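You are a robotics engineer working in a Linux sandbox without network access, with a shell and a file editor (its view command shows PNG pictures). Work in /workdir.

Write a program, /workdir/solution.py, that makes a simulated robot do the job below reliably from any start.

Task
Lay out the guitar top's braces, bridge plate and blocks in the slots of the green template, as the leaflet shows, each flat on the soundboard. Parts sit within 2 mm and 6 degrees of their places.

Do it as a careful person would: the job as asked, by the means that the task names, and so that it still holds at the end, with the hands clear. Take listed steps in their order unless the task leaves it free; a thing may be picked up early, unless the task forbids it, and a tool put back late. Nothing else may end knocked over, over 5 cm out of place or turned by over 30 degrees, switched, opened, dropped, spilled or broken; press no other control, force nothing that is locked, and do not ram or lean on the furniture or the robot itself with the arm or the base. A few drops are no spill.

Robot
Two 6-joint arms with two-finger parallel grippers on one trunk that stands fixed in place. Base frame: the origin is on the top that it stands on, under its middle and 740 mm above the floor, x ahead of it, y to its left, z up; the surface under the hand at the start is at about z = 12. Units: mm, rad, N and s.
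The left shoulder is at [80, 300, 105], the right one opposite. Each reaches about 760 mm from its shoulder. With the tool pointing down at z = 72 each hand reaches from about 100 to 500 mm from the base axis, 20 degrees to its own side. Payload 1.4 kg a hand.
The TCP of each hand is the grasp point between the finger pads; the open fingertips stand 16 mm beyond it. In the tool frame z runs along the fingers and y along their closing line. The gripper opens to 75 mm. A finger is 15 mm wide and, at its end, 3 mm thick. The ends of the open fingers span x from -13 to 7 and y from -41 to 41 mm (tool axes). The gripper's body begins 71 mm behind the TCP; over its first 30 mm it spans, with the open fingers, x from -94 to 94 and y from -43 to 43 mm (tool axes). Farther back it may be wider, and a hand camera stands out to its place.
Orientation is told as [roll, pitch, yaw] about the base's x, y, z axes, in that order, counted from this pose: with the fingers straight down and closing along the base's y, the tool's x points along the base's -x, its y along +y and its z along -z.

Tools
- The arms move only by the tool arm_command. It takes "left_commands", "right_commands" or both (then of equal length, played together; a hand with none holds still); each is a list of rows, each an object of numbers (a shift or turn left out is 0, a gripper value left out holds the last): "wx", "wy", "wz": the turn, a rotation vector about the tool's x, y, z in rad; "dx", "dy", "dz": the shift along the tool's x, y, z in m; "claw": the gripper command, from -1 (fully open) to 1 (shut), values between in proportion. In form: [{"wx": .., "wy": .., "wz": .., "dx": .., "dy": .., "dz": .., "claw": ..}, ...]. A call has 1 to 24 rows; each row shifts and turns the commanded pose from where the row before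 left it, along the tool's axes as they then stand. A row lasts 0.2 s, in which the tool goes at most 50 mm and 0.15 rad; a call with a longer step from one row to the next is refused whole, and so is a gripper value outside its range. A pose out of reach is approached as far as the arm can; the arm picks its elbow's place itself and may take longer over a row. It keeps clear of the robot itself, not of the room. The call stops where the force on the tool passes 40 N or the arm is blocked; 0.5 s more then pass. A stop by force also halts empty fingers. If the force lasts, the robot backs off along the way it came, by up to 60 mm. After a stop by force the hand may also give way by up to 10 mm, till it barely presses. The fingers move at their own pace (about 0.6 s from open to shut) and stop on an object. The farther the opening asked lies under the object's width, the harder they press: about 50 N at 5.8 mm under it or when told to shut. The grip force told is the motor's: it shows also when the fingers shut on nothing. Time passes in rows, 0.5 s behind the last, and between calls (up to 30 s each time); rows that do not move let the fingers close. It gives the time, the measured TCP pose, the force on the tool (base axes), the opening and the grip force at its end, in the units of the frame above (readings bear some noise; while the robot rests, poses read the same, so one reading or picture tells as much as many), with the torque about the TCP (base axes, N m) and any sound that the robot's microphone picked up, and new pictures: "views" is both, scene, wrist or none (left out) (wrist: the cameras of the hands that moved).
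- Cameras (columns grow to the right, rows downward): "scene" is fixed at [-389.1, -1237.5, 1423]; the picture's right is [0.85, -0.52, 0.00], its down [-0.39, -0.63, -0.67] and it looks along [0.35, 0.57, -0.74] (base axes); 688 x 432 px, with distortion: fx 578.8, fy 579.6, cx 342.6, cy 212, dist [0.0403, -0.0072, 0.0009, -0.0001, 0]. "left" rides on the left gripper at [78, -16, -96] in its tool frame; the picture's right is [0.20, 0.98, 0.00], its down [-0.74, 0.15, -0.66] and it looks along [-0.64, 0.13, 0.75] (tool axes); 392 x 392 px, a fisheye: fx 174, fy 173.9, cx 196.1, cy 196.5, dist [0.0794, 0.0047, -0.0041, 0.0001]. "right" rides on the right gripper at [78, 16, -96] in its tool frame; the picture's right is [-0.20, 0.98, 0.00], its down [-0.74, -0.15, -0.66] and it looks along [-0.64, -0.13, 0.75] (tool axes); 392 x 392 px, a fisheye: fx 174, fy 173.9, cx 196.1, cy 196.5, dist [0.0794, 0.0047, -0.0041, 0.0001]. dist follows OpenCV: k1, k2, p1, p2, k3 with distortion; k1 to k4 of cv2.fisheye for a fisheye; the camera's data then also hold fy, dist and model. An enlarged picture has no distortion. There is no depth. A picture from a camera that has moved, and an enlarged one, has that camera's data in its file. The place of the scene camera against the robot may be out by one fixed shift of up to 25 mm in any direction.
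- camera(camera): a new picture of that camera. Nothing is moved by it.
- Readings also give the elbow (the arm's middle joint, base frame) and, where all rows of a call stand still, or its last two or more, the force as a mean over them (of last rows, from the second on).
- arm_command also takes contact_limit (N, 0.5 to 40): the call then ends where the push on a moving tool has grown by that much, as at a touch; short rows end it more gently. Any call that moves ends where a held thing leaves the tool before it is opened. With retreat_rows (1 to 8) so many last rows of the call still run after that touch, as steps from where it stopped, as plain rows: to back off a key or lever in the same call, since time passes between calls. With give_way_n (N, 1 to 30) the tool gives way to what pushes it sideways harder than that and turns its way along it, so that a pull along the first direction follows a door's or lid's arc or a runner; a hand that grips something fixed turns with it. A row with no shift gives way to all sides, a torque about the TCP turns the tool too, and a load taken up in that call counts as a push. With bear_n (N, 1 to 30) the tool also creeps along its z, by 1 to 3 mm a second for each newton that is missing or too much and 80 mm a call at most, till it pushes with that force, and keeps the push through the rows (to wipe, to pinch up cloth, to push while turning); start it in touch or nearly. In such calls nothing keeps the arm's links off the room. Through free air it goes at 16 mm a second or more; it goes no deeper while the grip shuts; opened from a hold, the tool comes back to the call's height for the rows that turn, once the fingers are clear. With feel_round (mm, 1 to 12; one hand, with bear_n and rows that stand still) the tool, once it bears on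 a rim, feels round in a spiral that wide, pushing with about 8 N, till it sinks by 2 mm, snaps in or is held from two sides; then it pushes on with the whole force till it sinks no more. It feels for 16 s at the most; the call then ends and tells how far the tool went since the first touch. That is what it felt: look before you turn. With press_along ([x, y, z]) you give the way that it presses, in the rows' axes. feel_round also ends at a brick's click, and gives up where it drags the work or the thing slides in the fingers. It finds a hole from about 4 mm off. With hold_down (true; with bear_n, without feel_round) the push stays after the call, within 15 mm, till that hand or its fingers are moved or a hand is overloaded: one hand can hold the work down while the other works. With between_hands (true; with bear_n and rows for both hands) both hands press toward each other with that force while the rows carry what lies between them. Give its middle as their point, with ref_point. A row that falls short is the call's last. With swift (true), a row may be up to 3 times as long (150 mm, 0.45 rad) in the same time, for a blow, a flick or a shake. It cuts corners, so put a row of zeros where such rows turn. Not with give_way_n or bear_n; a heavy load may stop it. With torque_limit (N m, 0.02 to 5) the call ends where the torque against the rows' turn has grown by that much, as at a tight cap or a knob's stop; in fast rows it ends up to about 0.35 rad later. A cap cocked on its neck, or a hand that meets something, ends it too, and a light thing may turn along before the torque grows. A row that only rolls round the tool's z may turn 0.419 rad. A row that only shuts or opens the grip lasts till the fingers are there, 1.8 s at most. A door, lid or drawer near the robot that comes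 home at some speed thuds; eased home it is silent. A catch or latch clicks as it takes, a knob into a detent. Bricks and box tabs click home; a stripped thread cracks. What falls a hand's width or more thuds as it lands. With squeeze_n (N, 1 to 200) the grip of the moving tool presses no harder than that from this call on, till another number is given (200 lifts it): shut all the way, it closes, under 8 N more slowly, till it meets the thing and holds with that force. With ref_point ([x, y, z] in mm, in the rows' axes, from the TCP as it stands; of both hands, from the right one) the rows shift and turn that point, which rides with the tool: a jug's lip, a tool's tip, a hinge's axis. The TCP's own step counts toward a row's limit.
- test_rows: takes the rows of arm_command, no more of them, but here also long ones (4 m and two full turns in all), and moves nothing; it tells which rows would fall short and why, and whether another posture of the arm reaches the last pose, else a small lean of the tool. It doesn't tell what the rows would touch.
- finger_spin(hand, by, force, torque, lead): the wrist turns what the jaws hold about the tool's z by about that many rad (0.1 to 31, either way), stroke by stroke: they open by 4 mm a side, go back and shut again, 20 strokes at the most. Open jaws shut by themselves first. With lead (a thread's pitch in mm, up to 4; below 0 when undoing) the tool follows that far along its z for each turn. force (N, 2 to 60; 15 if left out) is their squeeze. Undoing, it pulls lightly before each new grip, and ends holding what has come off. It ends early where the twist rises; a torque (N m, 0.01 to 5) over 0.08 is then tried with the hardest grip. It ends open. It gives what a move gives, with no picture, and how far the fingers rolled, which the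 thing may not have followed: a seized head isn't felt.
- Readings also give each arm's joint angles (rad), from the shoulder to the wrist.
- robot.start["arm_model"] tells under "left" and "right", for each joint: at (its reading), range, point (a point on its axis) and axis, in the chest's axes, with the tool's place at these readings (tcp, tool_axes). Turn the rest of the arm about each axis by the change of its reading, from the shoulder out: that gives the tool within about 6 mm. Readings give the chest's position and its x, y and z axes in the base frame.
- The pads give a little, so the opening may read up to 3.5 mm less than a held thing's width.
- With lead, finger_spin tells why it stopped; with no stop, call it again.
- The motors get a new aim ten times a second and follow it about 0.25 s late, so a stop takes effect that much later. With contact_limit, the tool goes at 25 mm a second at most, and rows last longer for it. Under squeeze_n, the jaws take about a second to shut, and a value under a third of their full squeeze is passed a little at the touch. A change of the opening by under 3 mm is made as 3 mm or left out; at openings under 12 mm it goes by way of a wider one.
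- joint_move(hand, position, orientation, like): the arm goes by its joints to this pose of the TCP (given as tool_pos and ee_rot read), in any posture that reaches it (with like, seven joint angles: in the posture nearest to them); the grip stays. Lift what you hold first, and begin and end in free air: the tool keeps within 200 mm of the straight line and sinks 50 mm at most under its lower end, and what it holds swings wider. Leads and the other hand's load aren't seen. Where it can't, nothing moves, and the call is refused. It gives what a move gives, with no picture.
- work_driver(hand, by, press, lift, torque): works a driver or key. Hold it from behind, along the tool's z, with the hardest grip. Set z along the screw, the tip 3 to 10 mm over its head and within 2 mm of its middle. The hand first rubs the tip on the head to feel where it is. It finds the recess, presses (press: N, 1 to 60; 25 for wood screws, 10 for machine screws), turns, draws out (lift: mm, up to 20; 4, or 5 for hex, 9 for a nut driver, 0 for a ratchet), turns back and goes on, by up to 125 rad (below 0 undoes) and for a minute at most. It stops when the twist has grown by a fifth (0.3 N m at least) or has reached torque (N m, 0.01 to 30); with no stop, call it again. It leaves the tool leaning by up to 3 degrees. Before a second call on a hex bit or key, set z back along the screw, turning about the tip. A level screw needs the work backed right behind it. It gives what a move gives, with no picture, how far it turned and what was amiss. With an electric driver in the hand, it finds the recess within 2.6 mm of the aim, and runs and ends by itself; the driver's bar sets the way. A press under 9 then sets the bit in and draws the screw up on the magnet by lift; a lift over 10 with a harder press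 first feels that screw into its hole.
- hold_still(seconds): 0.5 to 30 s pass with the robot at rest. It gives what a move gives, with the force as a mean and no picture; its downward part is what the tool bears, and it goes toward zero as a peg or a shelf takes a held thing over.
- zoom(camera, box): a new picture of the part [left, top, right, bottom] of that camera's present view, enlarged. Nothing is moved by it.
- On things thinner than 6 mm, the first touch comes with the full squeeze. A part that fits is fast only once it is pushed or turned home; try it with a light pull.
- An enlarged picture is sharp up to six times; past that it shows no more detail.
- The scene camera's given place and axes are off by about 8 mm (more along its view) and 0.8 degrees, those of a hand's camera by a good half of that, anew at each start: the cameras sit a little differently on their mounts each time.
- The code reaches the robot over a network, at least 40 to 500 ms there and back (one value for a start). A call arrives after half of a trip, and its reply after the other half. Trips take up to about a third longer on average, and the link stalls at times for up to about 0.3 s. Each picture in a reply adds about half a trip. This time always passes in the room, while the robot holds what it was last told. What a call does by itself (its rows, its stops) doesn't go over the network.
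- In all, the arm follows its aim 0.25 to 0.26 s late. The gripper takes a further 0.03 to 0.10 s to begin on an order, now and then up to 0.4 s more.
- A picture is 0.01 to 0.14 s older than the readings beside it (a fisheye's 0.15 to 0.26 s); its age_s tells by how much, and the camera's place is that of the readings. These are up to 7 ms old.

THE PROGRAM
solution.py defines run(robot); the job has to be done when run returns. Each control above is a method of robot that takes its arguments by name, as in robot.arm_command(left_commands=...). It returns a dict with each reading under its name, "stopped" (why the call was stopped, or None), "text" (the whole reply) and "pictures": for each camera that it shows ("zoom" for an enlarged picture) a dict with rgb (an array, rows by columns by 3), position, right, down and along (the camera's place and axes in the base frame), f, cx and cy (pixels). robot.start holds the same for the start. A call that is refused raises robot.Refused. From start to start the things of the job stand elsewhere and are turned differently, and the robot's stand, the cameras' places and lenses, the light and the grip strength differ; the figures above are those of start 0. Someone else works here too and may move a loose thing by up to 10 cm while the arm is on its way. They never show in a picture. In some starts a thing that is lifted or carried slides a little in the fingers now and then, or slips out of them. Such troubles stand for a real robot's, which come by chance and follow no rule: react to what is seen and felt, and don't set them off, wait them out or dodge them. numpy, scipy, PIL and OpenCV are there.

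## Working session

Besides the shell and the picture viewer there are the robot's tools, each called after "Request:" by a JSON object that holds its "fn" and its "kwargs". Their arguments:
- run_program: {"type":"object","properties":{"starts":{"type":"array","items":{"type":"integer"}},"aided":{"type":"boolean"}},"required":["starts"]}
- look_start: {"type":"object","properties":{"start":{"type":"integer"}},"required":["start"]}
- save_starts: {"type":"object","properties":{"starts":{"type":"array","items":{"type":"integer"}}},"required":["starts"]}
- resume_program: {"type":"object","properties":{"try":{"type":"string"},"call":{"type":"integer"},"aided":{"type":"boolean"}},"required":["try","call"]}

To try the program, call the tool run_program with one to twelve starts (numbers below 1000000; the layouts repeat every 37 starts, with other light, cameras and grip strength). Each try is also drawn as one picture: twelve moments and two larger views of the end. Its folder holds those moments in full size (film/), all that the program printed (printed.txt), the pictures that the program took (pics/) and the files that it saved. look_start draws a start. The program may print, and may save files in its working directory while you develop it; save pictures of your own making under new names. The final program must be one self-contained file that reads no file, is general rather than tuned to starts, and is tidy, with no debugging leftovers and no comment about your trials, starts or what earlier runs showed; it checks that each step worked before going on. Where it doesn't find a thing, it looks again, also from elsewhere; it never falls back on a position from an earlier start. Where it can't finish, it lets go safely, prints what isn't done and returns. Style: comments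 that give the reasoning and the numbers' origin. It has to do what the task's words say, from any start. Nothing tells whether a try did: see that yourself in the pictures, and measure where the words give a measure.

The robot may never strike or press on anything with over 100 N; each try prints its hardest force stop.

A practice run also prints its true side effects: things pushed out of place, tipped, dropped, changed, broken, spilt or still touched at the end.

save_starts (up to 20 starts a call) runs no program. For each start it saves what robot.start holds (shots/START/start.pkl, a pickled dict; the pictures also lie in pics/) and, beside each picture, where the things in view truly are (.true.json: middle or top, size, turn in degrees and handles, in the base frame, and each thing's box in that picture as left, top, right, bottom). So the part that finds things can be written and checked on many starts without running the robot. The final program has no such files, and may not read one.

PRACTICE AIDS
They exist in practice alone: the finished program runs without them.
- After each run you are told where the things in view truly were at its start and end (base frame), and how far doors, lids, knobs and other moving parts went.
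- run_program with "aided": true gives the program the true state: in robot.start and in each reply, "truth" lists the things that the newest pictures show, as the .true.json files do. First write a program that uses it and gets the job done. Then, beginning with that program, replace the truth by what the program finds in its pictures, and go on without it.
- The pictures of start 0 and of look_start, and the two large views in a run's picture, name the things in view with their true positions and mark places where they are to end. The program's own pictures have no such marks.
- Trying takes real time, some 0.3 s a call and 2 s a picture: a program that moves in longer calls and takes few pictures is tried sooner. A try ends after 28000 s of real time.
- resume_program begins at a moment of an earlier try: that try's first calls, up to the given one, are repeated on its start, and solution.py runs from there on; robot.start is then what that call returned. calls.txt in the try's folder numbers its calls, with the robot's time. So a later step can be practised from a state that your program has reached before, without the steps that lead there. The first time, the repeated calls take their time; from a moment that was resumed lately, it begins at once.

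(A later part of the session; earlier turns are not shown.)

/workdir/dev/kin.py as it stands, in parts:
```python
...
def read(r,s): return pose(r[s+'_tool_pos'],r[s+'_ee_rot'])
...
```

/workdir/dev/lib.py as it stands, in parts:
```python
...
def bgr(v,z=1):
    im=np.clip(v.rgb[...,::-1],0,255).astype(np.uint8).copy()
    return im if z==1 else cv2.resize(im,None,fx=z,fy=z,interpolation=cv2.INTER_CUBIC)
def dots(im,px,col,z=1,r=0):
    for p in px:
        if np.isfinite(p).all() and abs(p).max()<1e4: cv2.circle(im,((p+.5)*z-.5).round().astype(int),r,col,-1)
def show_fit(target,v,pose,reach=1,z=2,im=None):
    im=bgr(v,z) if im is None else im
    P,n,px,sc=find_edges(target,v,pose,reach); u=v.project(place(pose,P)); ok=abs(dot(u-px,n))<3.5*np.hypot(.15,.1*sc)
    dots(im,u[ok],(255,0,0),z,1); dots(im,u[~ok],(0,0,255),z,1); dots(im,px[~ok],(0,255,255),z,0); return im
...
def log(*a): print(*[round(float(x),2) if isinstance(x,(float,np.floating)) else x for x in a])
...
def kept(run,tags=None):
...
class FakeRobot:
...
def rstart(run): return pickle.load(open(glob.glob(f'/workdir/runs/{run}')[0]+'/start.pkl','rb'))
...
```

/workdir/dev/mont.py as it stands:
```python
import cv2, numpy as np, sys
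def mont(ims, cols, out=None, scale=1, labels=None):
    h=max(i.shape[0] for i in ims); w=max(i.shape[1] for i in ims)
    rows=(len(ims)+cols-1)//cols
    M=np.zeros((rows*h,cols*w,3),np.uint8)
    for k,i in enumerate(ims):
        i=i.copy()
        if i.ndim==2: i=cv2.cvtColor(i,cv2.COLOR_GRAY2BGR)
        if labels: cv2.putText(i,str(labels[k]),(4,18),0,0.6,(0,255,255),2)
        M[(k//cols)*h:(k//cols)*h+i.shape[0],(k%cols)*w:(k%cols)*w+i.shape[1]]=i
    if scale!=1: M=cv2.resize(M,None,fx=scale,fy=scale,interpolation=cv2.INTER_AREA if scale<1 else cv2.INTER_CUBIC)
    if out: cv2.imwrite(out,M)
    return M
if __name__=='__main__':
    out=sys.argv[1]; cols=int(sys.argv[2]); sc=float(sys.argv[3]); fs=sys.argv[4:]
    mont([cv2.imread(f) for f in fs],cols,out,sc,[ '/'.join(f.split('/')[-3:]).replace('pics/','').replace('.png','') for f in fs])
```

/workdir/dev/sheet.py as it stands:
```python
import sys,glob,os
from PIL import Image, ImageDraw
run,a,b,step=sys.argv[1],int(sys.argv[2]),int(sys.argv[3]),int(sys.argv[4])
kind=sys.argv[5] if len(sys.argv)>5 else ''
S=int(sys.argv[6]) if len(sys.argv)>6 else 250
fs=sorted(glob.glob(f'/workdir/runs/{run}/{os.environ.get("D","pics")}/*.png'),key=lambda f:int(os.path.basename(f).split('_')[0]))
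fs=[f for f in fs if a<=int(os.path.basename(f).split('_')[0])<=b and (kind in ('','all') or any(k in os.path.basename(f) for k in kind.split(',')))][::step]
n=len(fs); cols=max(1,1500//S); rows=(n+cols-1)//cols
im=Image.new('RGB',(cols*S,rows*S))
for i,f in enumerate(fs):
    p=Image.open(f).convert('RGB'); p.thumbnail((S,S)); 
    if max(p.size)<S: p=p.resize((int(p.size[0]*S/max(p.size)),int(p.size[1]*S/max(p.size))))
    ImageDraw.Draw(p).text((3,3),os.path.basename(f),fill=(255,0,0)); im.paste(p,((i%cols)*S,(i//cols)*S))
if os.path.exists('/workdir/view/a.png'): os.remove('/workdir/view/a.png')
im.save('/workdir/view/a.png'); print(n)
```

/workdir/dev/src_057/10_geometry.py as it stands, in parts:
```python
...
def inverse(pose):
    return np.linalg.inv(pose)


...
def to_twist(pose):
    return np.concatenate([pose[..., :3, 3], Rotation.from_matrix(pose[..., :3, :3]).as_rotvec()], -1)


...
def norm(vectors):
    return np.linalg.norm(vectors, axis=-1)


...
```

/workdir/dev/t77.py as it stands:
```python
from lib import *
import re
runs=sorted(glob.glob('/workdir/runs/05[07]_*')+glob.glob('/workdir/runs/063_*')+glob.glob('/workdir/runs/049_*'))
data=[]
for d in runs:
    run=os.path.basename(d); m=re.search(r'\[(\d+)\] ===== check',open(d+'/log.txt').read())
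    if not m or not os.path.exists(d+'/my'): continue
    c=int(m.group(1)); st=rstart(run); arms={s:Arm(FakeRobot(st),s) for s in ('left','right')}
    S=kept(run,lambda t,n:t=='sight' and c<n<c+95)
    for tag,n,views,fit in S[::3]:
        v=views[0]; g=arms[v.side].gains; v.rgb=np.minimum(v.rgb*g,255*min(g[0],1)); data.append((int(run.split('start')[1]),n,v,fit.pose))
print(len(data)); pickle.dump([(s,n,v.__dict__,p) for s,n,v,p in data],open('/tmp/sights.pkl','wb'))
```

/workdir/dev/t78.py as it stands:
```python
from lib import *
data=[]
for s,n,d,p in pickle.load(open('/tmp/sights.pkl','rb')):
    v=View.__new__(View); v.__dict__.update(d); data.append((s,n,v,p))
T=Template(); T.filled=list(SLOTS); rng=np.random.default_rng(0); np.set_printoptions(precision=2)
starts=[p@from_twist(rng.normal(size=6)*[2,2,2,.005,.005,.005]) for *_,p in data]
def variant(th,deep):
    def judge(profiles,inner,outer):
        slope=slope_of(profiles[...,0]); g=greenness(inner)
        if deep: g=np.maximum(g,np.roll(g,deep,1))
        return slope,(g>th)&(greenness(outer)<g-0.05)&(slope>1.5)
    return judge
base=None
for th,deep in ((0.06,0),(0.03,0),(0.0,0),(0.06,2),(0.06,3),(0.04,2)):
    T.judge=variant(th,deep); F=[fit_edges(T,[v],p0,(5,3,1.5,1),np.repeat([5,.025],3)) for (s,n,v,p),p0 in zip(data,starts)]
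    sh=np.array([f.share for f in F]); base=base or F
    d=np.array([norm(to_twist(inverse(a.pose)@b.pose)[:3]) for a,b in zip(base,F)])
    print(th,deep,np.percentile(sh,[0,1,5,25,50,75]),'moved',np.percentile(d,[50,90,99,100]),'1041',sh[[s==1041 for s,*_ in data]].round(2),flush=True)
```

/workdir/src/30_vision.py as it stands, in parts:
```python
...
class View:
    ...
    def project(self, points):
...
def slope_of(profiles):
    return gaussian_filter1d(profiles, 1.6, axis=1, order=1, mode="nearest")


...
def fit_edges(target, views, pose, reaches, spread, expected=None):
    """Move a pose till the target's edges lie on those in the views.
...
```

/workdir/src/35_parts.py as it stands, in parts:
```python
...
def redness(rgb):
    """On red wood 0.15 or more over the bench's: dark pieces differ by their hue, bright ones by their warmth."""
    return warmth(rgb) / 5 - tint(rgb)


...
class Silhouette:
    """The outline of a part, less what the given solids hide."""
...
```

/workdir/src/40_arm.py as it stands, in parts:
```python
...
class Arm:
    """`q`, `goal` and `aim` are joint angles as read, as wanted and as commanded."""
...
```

```bash
cd /workdir && grep "^\[\(69[5-9]\|70[0-6]\|66[7-9]\|67[0-6]\)\]" runs/063_start1008/log.txt | cut -c1-200; D=my python dev/sheet.py 063_start1008 660 750 1 zoom 300 2>&1 | tail -2; ls runs/063_start1008/my | awk -F_ '$1>=660 && $1<=750' | tr '\n' ' '
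```

```text
[667] glide off [-0.4 -0.2 2.1] dq [4. -6. -5. 8. -4. 7.] F [-1. -0.1 18.3]
[667] rim at 4.06 [-2.9 2.4 4.1 0.1 0.2 0.6]
[668] glide off [-0.9 -0.1 -1.1] dq [1. -4. 7. -6. 2. 2.] F [-2. -4.2 0. ]
[669] glide off [-4.5 -5.1 1.5] dq [-2. -9. 9. 17. -1. 8.] F [-4.4 -4.2 -0.3]
[669] side [[-3.5 0.7 1.8] [-3.1 1. 7.3]] F [0. -6. -0.]
[670] glide off [4.3 -4.3 1.3] dq [-4. -4. 4. -3. -33. 6.] F [3.3 0.4 3.6]
[670] end [[0.1 1.1 -0.6] [0.7 1.3 6.2]] F [-2. 3. 4.]
[672] glide off [0.4 -0.6 3.4] dq [-1. -11. -6. 10. -3. 9.] F [-0.7 0.1 20.9]
[672] home [[-0.8 -0.1 0.4] [-0.8 0.2 0.5]] F [1. -0. 21.]
[672] OFF short finger brace [-0.8 0. 0.4] [-0.7 0.1 20.9] tips 5.77
[673] glide off [-0. -0.3 0.9] dq [-1. -8. 2. -0. -0. 4.] F [0.9 1.8 3.9]
[676] box [165.76 55.57 237.24 116.32] [-0.21 -0.99 0.29 -0.49]
[695] track short finger brace 0.97 37 [-2.3 2.6 0.1 0.9 -0. -0. ] z 17.22
[696] glide off [-0.3 1. 0.2] dq [1. -5. 1. -2. 4. 4.] F [-0.77 0.41 1.67]
[696] box [161.81 138.01 226.23 202.49] [-0.2 -0.35 0.18 0.03]
[697] track short finger brace 0.97 37 [0.3 0.5 0.3 0.4 -0.1 0.1] z 17.53
[698] glide off [-0.4 0.7 -0.1] dq [0. -9. 5. -5. 4. 6.] F [-1.3 0.5 1.8]
[699] glide off [-0.6 0.6 0.1] dq [1. -8. 4. -2. 5. 6.] F [-0.7 0.1 1.3]
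[700] glide off [-0.5 0.6 0.8] dq [-0. -7. 0. 2. 5. 8.] F [-3.2 -2.6 7.3]
[701] glide off [-0.6 0.3 1.8] dq [1. -10. -1. 7. 3. 7.] F [-4.3 -0.5 15.8]
[701] floor at 20.13 part 17.43 [19.] rise 1.13 planned 22.84 False
[702] glide off [-1.7 0.1 -0.3] dq [4. -2. 2. 5. 4. 6.] F [0. -0.6 -2.1]
[703] STOPPED stopped in row 1 (right hand): the force on the tool passed its limit at 67 N (the readings are from after the stop); the commanded pose is now the measured one
[704] stop stopped in row 1 (right hand): the force on the tool passed its limit at 67 N (the readings are from after the stop); the commanded pose is now the measured one
[704] SETBACK the right arm was stopped: stopped in row 1 (right hand): the force on the tool passed its limit at 67 N (the readings are from after the stop); the commanded pose is now the measured on
[705] glide off [1.1 1.3 0.3] dq [3. -7. 4. -11. -3. -3.] F [3.1 2.6 1.5]
15
662_right.png 663_zoom.png 677_zoom.png 678_right.png 681_zoom.png 682_right.png 686_zoom.png 687_left.png 695_zoom.png 697_zoom.png 709_zoom.png 710_right.png 712_zoom.png 713_right.png 720_zoom.png 721_left.png 724_zoom.png 725_left.png 729_zoom.png 730_right.png 732_zoom.png 733_right.png 738_zoom.png 743_zoom.png 744_right.png 746_zoom.png 747_right.png 
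```

View /workdir/view/a.png

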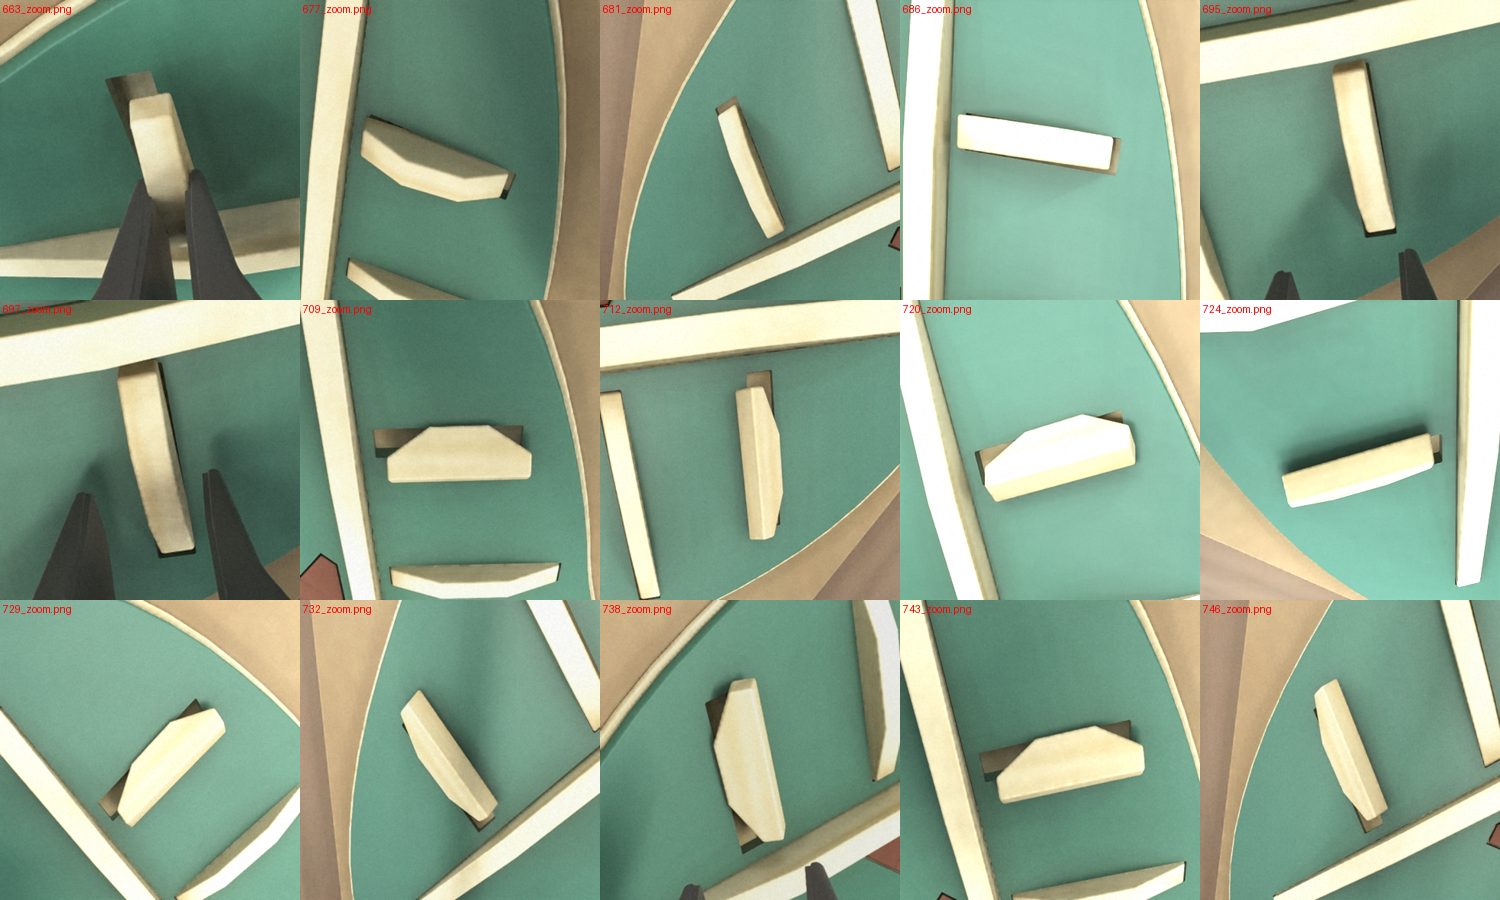

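```bash
cd /workdir/dev && sed -i "s#if not m or not os.path.exists(d+'/my'): continue#if not m or not os.path.exists(d+'/my') or not os.path.exists(d+'/kept.pkl'): continue#" t77.py && python t77.py && python t78.py; df -h /workdir | tail -1
```

```text
/dev/vda        252G   20G   62G  25% /Traceback (most recent call last):
  File "/workdir/dev/t77.py", line 6, in <module>
    run=os.path.basename(d); m=re.search(r'\[(\d+)\] ===== check',open(d+'/log.txt').read())
                                                                  ~~~~^^^^^^^^^^^^^^
FileNotFoundError: [Errno 2] No such file or directory: '/workdir/runs/050_start106/log.txt'
```

```bash
cd /workdir && for f in runs/0[3-6]*/log.txt; do case $f in *057_start91*|*063_start1037*) continue;; esac; grep -v "\] box\|settle\|sight \|CHECKPOINT" $f | grep -B3 "STOPPED.*force" | cut -c1-150 | sed "s#^#$(dirname $f | cut -d/ -f2) #"; done | head -70; cd dev; sed -i "s#    run=os.path.basename(d); m=#    if not os.path.exists(d+'/log.txt'): continue\n    run=os.path.basename(d); m=#" t77.py && python t77.py && python t78.py
```

```text
030_start24 [308] floor at 16.25 part 14.47 [19.] rise -2.0 planned 14.61 False
030_start24 [309] glide off [0.3 -0.1 1.8] dq [1. 2. -10. 11. -5. -6.] F [-3.7 -2.8 -0.7]
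030_start24 [313] shut 18.9 [1.3 2.4 0.4 -0.3 0.1 0.6]
030_start24 [314] STOPPED stopped in row 5 (right hand): the force on the tool passed its limit at 40 N (the readings are from after the stop); the commanded pose
033_start34 [239] recognise pale [418. 365. 7.] 57 []
033_start34 [260] recognise pale [418. 331. 7.] 104 []
033_start34 [261] stop the hand is far from its aim
033_start34 [262] STOPPED stopped in row 6 (left hand): the force on the tool passed its limit at 46 N (the readings are from after the stop); the commanded pose 
033_start34 [262] stop stopped in row 6 (left hand): the force on the tool passed its limit at 46 N (the readings are from after the stop); the commanded pose is 
033_start34 [262] REFUSED row 1 steps farther than a row can; nothing moved
033_start34 [263] stop the hand is far from its aim
033_start34 [264] STOPPED stopped in row 6 (left hand): the force on the tool passed its limit at 40 N (the readings are from after the stop); the commanded pose 
033_start34 --
033_start34 [634] explore [250. 960. 0.]
033_start34 [636] explore [710. 130. 0.]
033_start34 [637] stop the hand is far from its aim
033_start34 [638] STOPPED stopped in row 11 (left hand): the force on the tool passed its limit at 40 N (the readings are from after the stop); the commanded pose
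033_start34 --
033_start34 [646] explore [740. -400. 0.]
033_start34 [648] explore [740. -210. 0.]
033_start34 [650] explore [730. 470. 0.]
033_start34 [652] STOPPED stopped in row 16 (left hand): the force on the tool passed its limit at 40 N (the readings are from after the stop); the commanded pose
033_start34 [652] stop stopped in row 16 (left hand): the force on the tool passed its limit at 40 N (the readings are from after the stop); the commanded pose is
033_start34 [654] STOPPED stopped in row 8 (left hand): the force on the tool passed its limit at 40 N (the readings are from after the stop); the commanded pose 
049_start76 [485] glide off [-2.7 1. 0.9] dq [-2. -15. 25. -6. 1. -1.] F [5.4 -4.1 4.6]
049_start76 [485] floor at -1.33 part -2.37 [0.] rise 1.04 planned -2.35 True
049_start76 [486] glide off [-2.6 1.1 -0.9] dq [-1. -15. 31. -12. -0. -1.] F [-5. 3.4 -0.7]
049_start76 [497] STOPPED stopped in row 1 (right hand): the force on the tool passed its limit at 40 N (the readings are from after the stop); the commanded pose
063_start1008 [701] glide off [-0.6 0.3 1.8] dq [1. -10. -1. 7. 3. 7.] F [-4.3 -0.5 15.8]
063_start1008 [701] floor at 20.13 part 17.43 [19.] rise 1.13 planned 22.84 False
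063_start1008 [702] glide off [-1.7 0.1 -0.3] dq [4. -2. 2. 5. 4. 6.] F [0. -0.6 -2.1]
063_start1008 [703] STOPPED stopped in row 1 (right hand): the force on the tool passed its limit at 67 N (the readings are from after the stop); the commanded pose
314
0.06 0 [0.   0.63 0.77 0.83 0.88 0.91] moved [0. 0. 0. 0.] 1041 [0.73 0.79 0.89 0.83 0.71 0.84 0.82 0.94 0.82 0.62]
0.03 0 [0.   0.67 0.79 0.85 0.89 0.92] moved [0.01 0.05 0.19 0.55] 1041 [0.77 0.8  0.92 0.89 0.79 0.9  0.84 0.95 0.86 0.73]
0.0 0 [0.   0.67 0.79 0.86 0.89 0.92] moved [0.01 0.06 0.21 0.63] 1041 [0.79 0.81 0.93 0.89 0.83 0.92 0.84 0.96 0.88 0.74]
0.06 2 [0.   0.65 0.77 0.84 0.88 0.91] moved [0.   0.04 0.18 0.39] 1041 [0.76 0.79 0.9  0.88 0.73 0.86 0.82 0.94 0.86 0.65]
0.06 3 [0.   0.61 0.77 0.84 0.88 0.91] moved [0.01 0.04 0.23 0.71] 1041 [0.77 0.79 0.9  0.88 0.75 0.85 0.82 0.94 0.86 0.64]
0.04 2 [0.   0.66 0.78 0.85 0.89 0.92] moved [0.01 0.07 0.24 0.62] 1041 [0.78 0.8  0.91 0.89 0.78 0.9  0.83 0.94 0.87 0.71]
```

```bash
cd /workdir && grep -v "glide off\|\] box\|settle\|sight \|CHECKPOINT" runs/063_start1008/log.txt | awk '{n=substr($1,2)+0} n>=1000' | grep -v "track short finger brace 0\.[1-5]" | awk '/===== (8|9|10|11|12) /{skip=1} /===== (7|check)/{skip=0} !skip' | cut -c1-190 | head -120
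```

```text
[1002] track short finger brace 0.72 75 [3.4 -6.1 6.6 -39.8 -1.3 0.4] z 21.54
[1002] INSPECT short finger brace 2 [3.4 7.2 9.2]
[1019] track short finger brace 0.65 204 [3.5 -6. 6.6 -36.4 -1. 0.5] z 21.51
[1019] INSPECT short finger brace 6 [3.5 6.9 8.9]
[1289] ===== check
[1296] track flat brace 0.84 57 [0.4 0.2 -0.2 0.8 0.6 -0.1] z 14.67
[1296] INSPECT flat brace 2 [0.4 0.3 1. ]
[1304] track bridge plate 0.86 104 [0.6 0.4 1.5 -0.3 0.3 -0.1] z 16.43
[1304] INSPECT bridge plate 2 [0.7 0.5 1.9]
[1315] track lower cross brace 0.9 184 [0.5 -0.1 0.5 0.2 -0. 0.1] z 15.37
[1315] INSPECT lower cross brace 3 [0.5 0.2 0.5]
[1322] track upper cross brace 0.95 129 [0.3 0.2 0.2 -0.6 -0.1 -0. ] z 15.13
[1322] INSPECT upper cross brace 2 [0.3 0.4 0.5]
[1328] track lower cross brace 0.96 131 [0.8 0.2 -0. -0. 0.1 0.1] z 14.91
[1328] INSPECT lower cross brace 2 [0.8 0.5 0.2]
[1334] track long finger brace 0.97 73 [0.1 -0.7 -0.2 -0.1 0.1 0.1] z 14.69
[1334] INSPECT long finger brace 2 [0.1 0.8 0.3]
[1340] track short finger brace 0.94 65 [0.7 -0.9 -0.2 -0.1 0.2 0.1] z 14.71
[1340] INSPECT short finger brace 2 [0.7 0.9 0.3]
[1346] track long finger brace 0.96 74 [0.2 0.3 0.1 -0.1 -0.2 0.2] z 14.97
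[1346] INSPECT long finger brace 2 [0.2 0.4 0.2]
[1353] track long tone bar 0.96 115 [-0. -0.1 0.6 -0. -0. -0. ] z 15.49
[1353] INSPECT long tone bar 2 [0. 0.1 0.6]
[1359] track short tone bar 0.95 103 [0.2 0.1 -0. 0.1 0.1 0. ] z 14.87
[1359] INSPECT short tone bar 2 [0.2 0.1 0.1]
[1365] track transverse bar 0.98 125 [0.8 0.2 0.5 -0.2 0.2 0. ] z 15.38
[1365] INSPECT transverse bar 2 [0.9 0.3 0.8]
[1373] track neck block 0.52 59 [-0.6 0.8 0.2 -0.2 0.3 0.4] z 15.12
[1377] track neck block 0.54 98 [-0.1 -0.2 -0.8 -0.2 0.1 0.7] z 14.11
[1380] track neck block 0.64 155 [0. -0.2 0.2 -0.2 -0.1 0.7] z 15.13
[1380] INSPECT neck block 4 [0.2 0.5 0.3]
[1387] track end block 0.84 98 [0.7 -0.1 -0.1 0.7 0.2 0. ] z 14.8
[1387] INSPECT end block 2 [0.9 0.8 0.3]
[1387] ===== 7 short finger brace [229.1 -194.5 21.5 -36.4 -0.8 135.1]
[1388] plan direct short finger brace 0.0 right [1. -0. 22. 180. 0. -0.]
[1392] SETBACK the short finger brace is not where it was
[1401] track short finger brace 0.73 76 [3.2 -6.5 6.5 -47.3 -0.8 0.3] z 21.42
[1401] INSPECT short finger brace 2 [3.2 7.8 9.3]
[1406] track short finger brace 0.63 99 [3.2 -6.5 6.4 -48.1 0.4 0.4] z 21.33
[1406] INSPECT short finger brace 3 [3.2 7.8 9.2]
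[1406] ===== 7 short finger brace [229.8 -194.3 21.3 -48.1 0.5 134.5]
[1407] plan relay short finger brace 100.0 5.72 left True 0.09 [1.8 -13.5 6. -90. 0. 10. ] 12.0 [394.9 193.5 3.5 -90. 0. 125.9]
[1413] SETBACK the short finger brace is not where it was
[1424] track short finger brace 0.65 68 [3.3 -6.3 6.7 -45.8 -1.2 0.3] z 21.56
[1424] INSPECT short finger brace 2 [3.3 7.6 9.5]
[1439] ===== 7 short finger brace [229.5 -194.4 21.6 -45.8 -1. 135.1]
[1440] plan relay short finger brace 100.0 5.75 left True 0.09 [1.8 -13.5 6. -90. 0. 10. ] 12.0 [244.5 244. 3.5 -90. 0. 132. ]
[1447] SETBACK the short finger brace is not where it was
[1459] track short finger brace 0.74 78 [3.3 -6. 5.7 -35.3 -0.8 0.5] z 20.64
[1459] INSPECT short finger brace 2 [3.3 6.9 8. ]
[1466] track short finger brace 0.73 116 [3.3 -5.9 5.6 -34.6 -0.7 0.5] z 20.54
[1466] INSPECT short finger brace 3 [3.4 6.8 7.8]
[1466] ===== 7 short finger brace [229.2 -194.6 20.5 -34.6 -0.5 135.1]
[1467] plan direct short finger brace 0.0 right [1. -0. 22. 180. 0. -0.]
[1473] track short finger brace 0.62 32 [-0.4 -0.1 2.1 -0.6 2.2 -0.5] z 22.31
[1473] SETBACK the short finger brace is not where it was
[1501] explore [230. -200. 0.]
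[1509] recognise pale [421. 449. 7.] 109 []
[1509] explore [690. -610. 0.]
[1515] explore [210. 870. 0.]
[1533] recognise pale [346. 599. 7.] 151 []
[1533] explore [700. 10. 0.]
[1536] explore [710. 270. 0.]
[1538] explore [720. 490. 0.]
[1540] explore [50. 880. 0.]
[1543] explore [700. -110. 0.]
[1546] explore [200. -150. 0.]
[1554] recognise pale [229. -195. 26.] 42 [('short finger brace', 0.29, 1.0, [26.0, 129.6, 0.4]), ('short finger brace', 1.47, 0.83, [36.2, 88.7, -29.6]), ('short finger brace', 1.55, 0.81, 
[1557] recognise pale [227. -194. 26.] 42 [('short finger brace', 0.35, 1.0, [22.0, 40.2, 1.5]), ('short finger brace', 0.22, 1.0, [26.3, 131.4, -0.0]), ('short finger brace', 1.49, 0.76, [2
[1557] confirmed [('short finger brace', 0.94, array([26. , 129.6, 0.4])), ('short finger brace', 2.08, array([36.2, 88.7, -29.6])), ('short finger brace', 1.01, array([22. , 40.2, 1.5])), (
[1557] ===== 7 short finger brace [229.6 -194. 26.3 131.4 -0. -44.9]
[1558] plan relay short finger brace 100.0 6.58 right False 2.64 [1. 13.7 4.6 -84. 0. 180. ] 12.0 [219.9 -404. 3.5 90. 0. 1.1]
[1564] track short finger brace 0.98 51 [0.7 1.1 0.7 0.4 -0.3 0.2] z 26.68
[1566] track short finger brace 0.95 38 [-1.1 -0. 0.6 0.3 -0.2 0. ] z 26.27
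[1570] floor at 19.86 part 19.65 [19.] rise 0.86 planned 13.2 False
[1572] shut 0.0 [-0.9 1. 0.1 0.2 -0.2 -0. ]
[1572] SETBACK the fingers missed the short finger brace
[1598] explore [230. -200. 0.]
[1603] recognise pale [237. -194. 26.] 40 [('short finger brace', 0.46, 1.0, [22.6, 90.2, 0.2]), ('short finger brace', 2.24, 0.62, [20.1, -0.1, -0.2])]
[1606] recognise pale [236. -195. 26.] 40 [('short finger brace', 0.24, 1.0, [23.1, 89.7, -0.2]), ('short finger brace', 2.11, 0.59, [21.1, -0.7, -0.1]), ('maple spacer', 2.82, 0.52, [58.2, 
[1606] confirmed [('short finger brace', 1.0, array([22.6, 90.2, 0.2])), ('short finger brace', 0.8, array([23.1, 89.7, -0.2]))]
[1606] ===== 7 short finger brace [241.6 -190.6 23.1 89.7 -0.2 -46.8]
[1607] plan relay short finger brace 100.0 5.29 right True 0.0 [1. 12.5 6. -90. 0. -180. ] 12.0 [244. -425.5 3.5 90. 0. -41.8]
[1613] track short finger brace 0.94 49 [-1.2 0.3 1.8 0.1 0.3 -0. ] z 23.45
[1615] track short finger brace 0.87 45 [0.1 0.4 0.3 -0. -0.1 0. ] z 23.86
[1618] floor at 20.63 part 20.39 [19.] rise 1.63 planned 20.3 True
[1621] shut 10.8 [0. -0.4 -0.2 0.1 0.1 0.1]
[1623] track short finger brace 0.87 20 [-0. -0. -0. 0.1 0.6 -0.3] z 48.87
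[1630] laid True [0.4 2.4 0.4 0. -0. -0. ]
[1633] ===== 7 short finger brace [243.8 -425.9 5.2 90. 0. -41.7]
[1634] plan relay short finger brace inf 3.93 right True 1.82 [0. 12.9 11.6 180. 60. 90. ] 40.0 [250. -430. 0.8 14. 0. 108. ]
[1636] plan relay short finger brace inf 3.95 right True 1.82 [0. 12.9 11.6 180. 60. 90. ] 40.0 [260. -430. 0.8 14. 0. 121.4]
[1642] track short finger brace 1.0 52 [2.8 0.9 0. 0. 0. 0. ] z 6.1
[1644] track short finger brace 0.9 47 [-0.8 0.3 -0.8 -0. 0. -0. ] z 6.39
[1647] floor at 4.03 part 2.89 [0.] rise 0.11 planned 2.89 True
[1656] shut 38.6 [1.7 0.6 0.5 -0.1 0.5 0.2]
[1658] track short finger brace 1.0 30 [-0.1 0. -0.1 -0.1 0.2 0. ] z 49.54
[1665] laid True [-0.5 -0.8 4.7 -0.6 0.4 0.2]
[1668] explore [260. -430. 0.]
[1673] recognise pale [262. -429. 7.] 39 [('short finger brace', 0.21, 1.0, [0.9, 0.3, -0.0]), ('short finger brace', 1.98, 0.71, [3.4, 89.8, 0.6])]
[1673] ===== 7 short finger brace [262.1 -428.2 0.9 0.3 -0. 123. ]
[1674] plan direct short finger brace 0.0 right [1. -0. 22. 180. 0. -0.]
[1678] track short finger brace 0.96 50 [-0.7 0.5 0.7 -0.2 0.1 -0.4] z 1.62
[1680] track short finger brace 0.98 51 [0.4 0. 0.5 -0.1 0. -0. ] z 2.14
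[1684] floor at 2.44 part 2.14 [0.] rise 0.3 planned 8.12 True
[1691] shut 6.0 [1.4 0.4 -0.3 -0.1 0.3 -0.1]
[1693] track short finger brace 0.95 19 [0.7 0.2 0.1 -0.2 -0.1 0.2] z 46.8
[1699] track short finger brace 0.95 19 [-0. -0. -0. -0. 0. -0.] z 26.98
[1703] rim at 4.18 [-1.9 0.6 4.2 -0.1 -0.4 -0.2]
[1705] side [[-3.9 0.8 1.9] [-3.5 1.3 7.6]] F [-1. -3. 1.]
[1706] end [[-0.3 1.2 -1.2] [0.3 1.4 5.7]] F [-5. 1. 8.]
[1708] home [[0. 0.9 -0.6] [0. 0.6 -0.6]] F [-1. 2. 12.]
[1708] OFF short finger brace [0. -0.7 -0.6] [-2. -0.3 12.3] tips 6.71
[1717] track short finger brace 0.93 66 [-0.4 0.1 0.5 0.1 -0.2 -0.1] z 15.41
[1717] INSPECT short finger brace 2 [0.4 0.1 0.6]
[1717] ===== check
[1724] track flat brace 0.86 66 [0.4 0.2 0.5 0.8 -0.1 -0.1] z 15.41
[1724] INSPECT flat brace 2 [0.4 0.2 0.7]
[1732] track bridge plate 0.93 81 [0.5 0.1 1.5 0.7 0.1 -0.1] z 16.4
[1732] INSPECT bridge plate 2 [0.5 0.2 1.7]
```

```bash
cd /workdir && grep "^\[\(149[5-9]\|150[0-6]\)\]" runs/063_start1008/log.txt | grep -v "glide\|box" | cut -c1-160; cd dev && cat > t79.py <<'E'
from lib import *
run='063_start1008'
st=rstart(run); arms={s:Arm(FakeRobot(st),s) for s in ('left','right')}; print([a.gains for a in arms.values()])
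def wb(v): g=arms[v.side].gains; v.rgb=np.minimum(v.rgb*g,255*min(g[0],1))
ims=[]
for tag,n,v,shape,pose,fit,solids in kept(run,lambda t,n:t=='track' and n in (1373,1377,1380,1387)):
    wb(v); ims.append(cv2.resize(show_fit(Silhouette(shape,solids),v,fit.pose,0.6,1),(520,520))); print(n,v.rgb.shape,fit.share)
for tag,n,v,patches in kept(run,lambda t,n:t=='take_in' and 1500<n<1507):
    wb(v); im=bgr(v); print(n,[(w,p.mean(0)) for w,p in patches]); [dots(im,v.project(p),(0,0,255)) for w,p in patches]; ims.append(cv2.resize(im,(520,520)))
ims=(ims+[ims[0]*0]*6)[:6]
cv2.imwrite('../view/a.png',np.vstack([np.hstack(ims[:3]),np.hstack(ims[3:])]))
E
python t79.py
```

```text
[1498] sight right 0.86 478 [0.46 -2.16 -0.65 0. -0.12 0.09]
[1498] track short finger brace 0.24 51 [0. -0.6 1.1 -0.2 -4.8 -0.1] z 16.05
[1501] sight right 0.86 340 [3.42 -1.08 0.66 0.37 -0.39 -0.06]
[1501] track short finger brace 0.36 91 [0. -0.9 1. -6. -5.4 0.2] z 15.92
[1501] explore [230. -200. 0.]
[1503] sight right 0.84 388 [2.4 0.73 0.97 0.44 -0.13 0.05]
[array([1.02, 1.  , 0.99], dtype=float32), array([1.01, 1.  , 1.  ], dtype=float32)]
1373 (392, 392, 3) 0.5175438596491229
1377 (392, 392, 3) 0.5444444444444444
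1380 (392, 392, 3) 0.640495867768595
1387 (392, 392, 3) 0.8448275862068966
1503 [('pale', array([419.71, 414.5 ,   7.  ])), ('red', array([343.58, 617.28,  20.  ]))]
```

View /workdir/view/a.png

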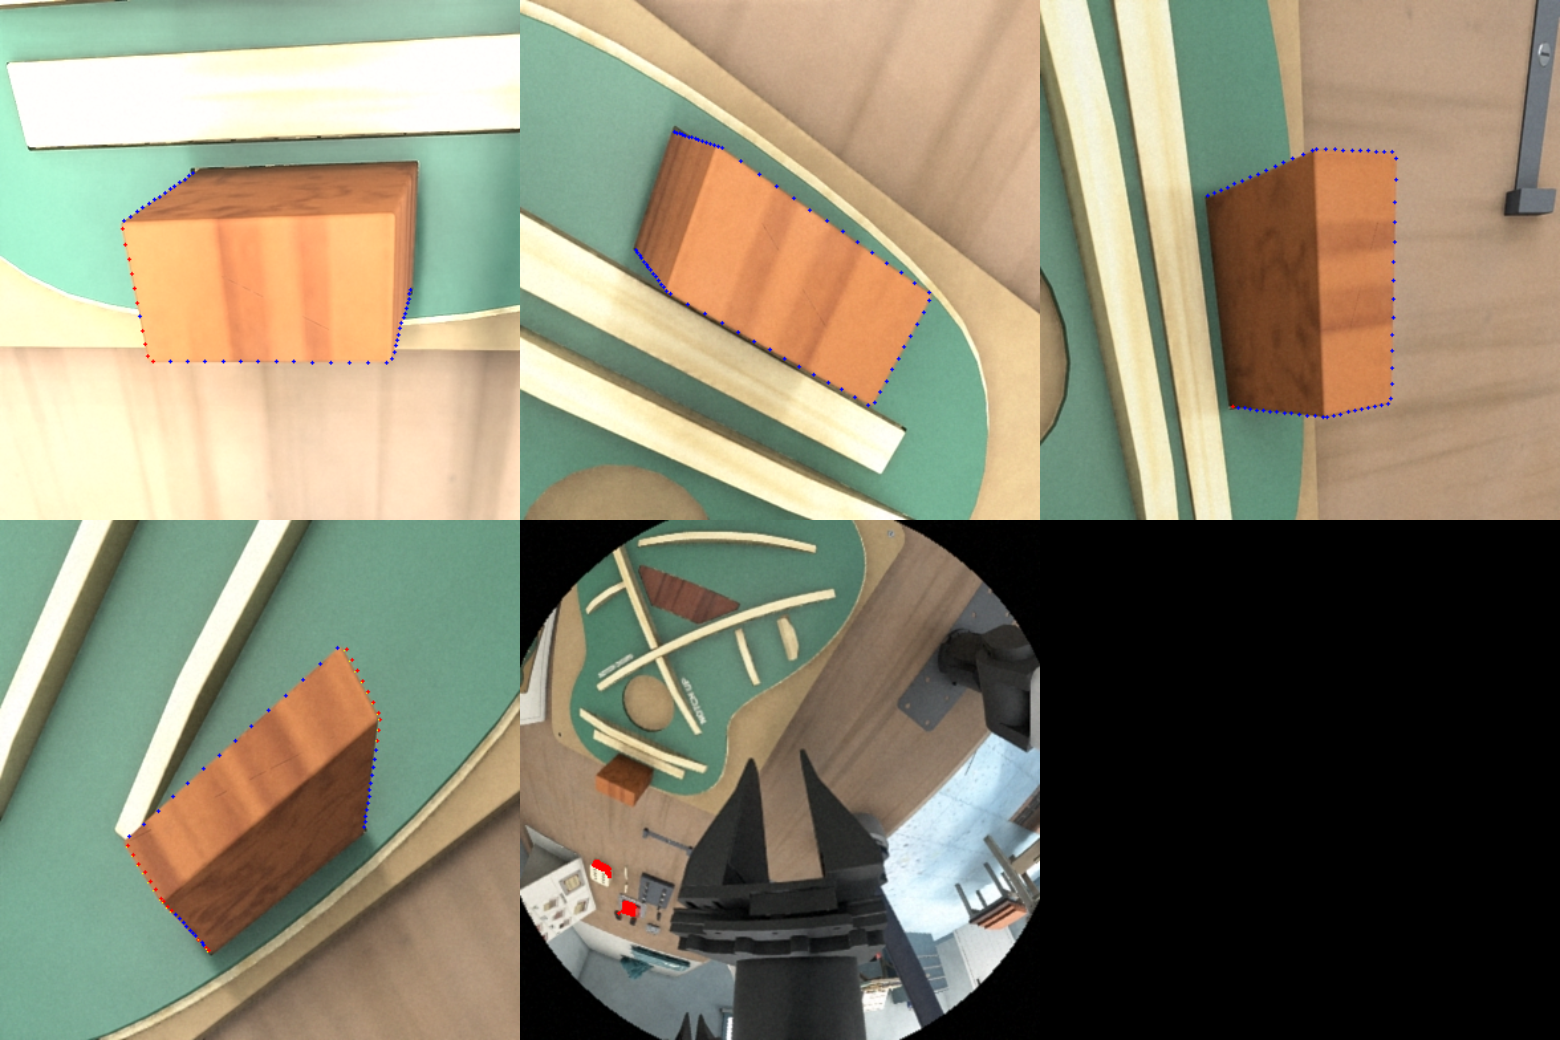

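```bash
cd /workdir/dev && cat > t80.py <<'E'
from lib import *
import re
runs=[d for d in sorted(glob.glob('/workdir/runs/05[07]_*')+glob.glob('/workdir/runs/063_*')) if os.path.exists(d+'/kept.pkl') and os.path.exists(d+'/my')]
data=[]
for d in runs:
    run=os.path.basename(d); st=rstart(run); arms={s:Arm(FakeRobot(st),s) for s in ('left','right')}
    ns=set(int(x) for x in re.findall(r'\[(\d+)\] track (?:neck|end|bridge)',open(d+'/log.txt').read()))
    for tag,n,v,shape,pose,fit,solids in kept(run,lambda t,n:t=='track' and n in ns):
        if shape.wood!='red' or fit.share<0.5: continue
        g=arms[v.side].gains; v.rgb=np.minimum(v.rgb*g,255*min(g[0],1)); data.append((run,n,v,shape,fit.pose,solids))
print(len(data)); np.set_printoptions(precision=2); base=None
for name,lim in (('old',lambda i:0.14),('bright',lambda i:0.14-np.clip((i[...,1]-150)/700,0,0.07)),('0.1',lambda i:0.1)):
    def judge(self,profiles,inner,outer):
        change=slope_of(profiles); slope=np.hypot(change.mean(-1),3*(change[...,1]-change[...,0]))
        return slope,(redness(inner)>lim(inner))&(redness(inner)-redness(outer)>0.06)
    Silhouette.judge=judge
    F=[fit_edges(Silhouette(s,so),[v],p,(4,2.5,1.5,1,.6),(2,2,2,.02,.02,.02)) for _,_,v,s,p,so in data]; base=base or F
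    sh=np.array([f.share for f in F]); d=np.array([norm(to_twist(inverse(a.pose)@b.pose)[:3]) for a,b in zip(base,F)])
    print(name,np.percentile(sh,[0,1,5,25,50]),np.percentile(d,[50,90,99,100]),[(data[i][0][-5:],data[i][1],data[i][3].name[:3],round(float(sh[i]),2)) for i in np.argsort(sh)[:6]])
ims=[cv2.imread(f) for f in sorted(glob.glob('/workdir/runs/063_start1008/my/13[67]*_zoom.png'))[-4:]]
cv2.imwrite('../view/a.png',np.hstack(ims))
E
python t80.py
```

```text
566
old [0.67 0.84 0.9  0.98 1.  ] [0. 0. 0. 0.] [('art91', 293, 'bri', 0.67), ('art89', 269, 'bri', 0.77), ('t1008', 1373, 'nec', 0.81), ('art94', 841, 'bri', 0.81), ('t1079', 300, 'bri', 0.82), ('rt100', 808, 'nec', 0.83)]
bright [0.67 0.84 0.9  0.98 1.  ] [0.   0.   0.   0.51] [('art91', 293, 'bri', 0.67), ('art89', 269, 'bri', 0.77), ('art94', 841, 'bri', 0.81), ('t1079', 300, 'bri', 0.82), ('rt100', 808, 'nec', 0.83), ('art93', 834, 'bri', 0.84)]
0.1 [0.7  0.84 0.9  0.98 1.  ] [0.   0.01 0.31 0.96] [('art91', 293, 'bri', 0.7), ('art89', 269, 'bri', 0.75), ('art92', 921, 'bri', 0.79), ('t1079', 300, 'bri', 0.82), ('rt100', 808, 'nec', 0.83), ('art93', 834, 'bri', 0.84)]
```

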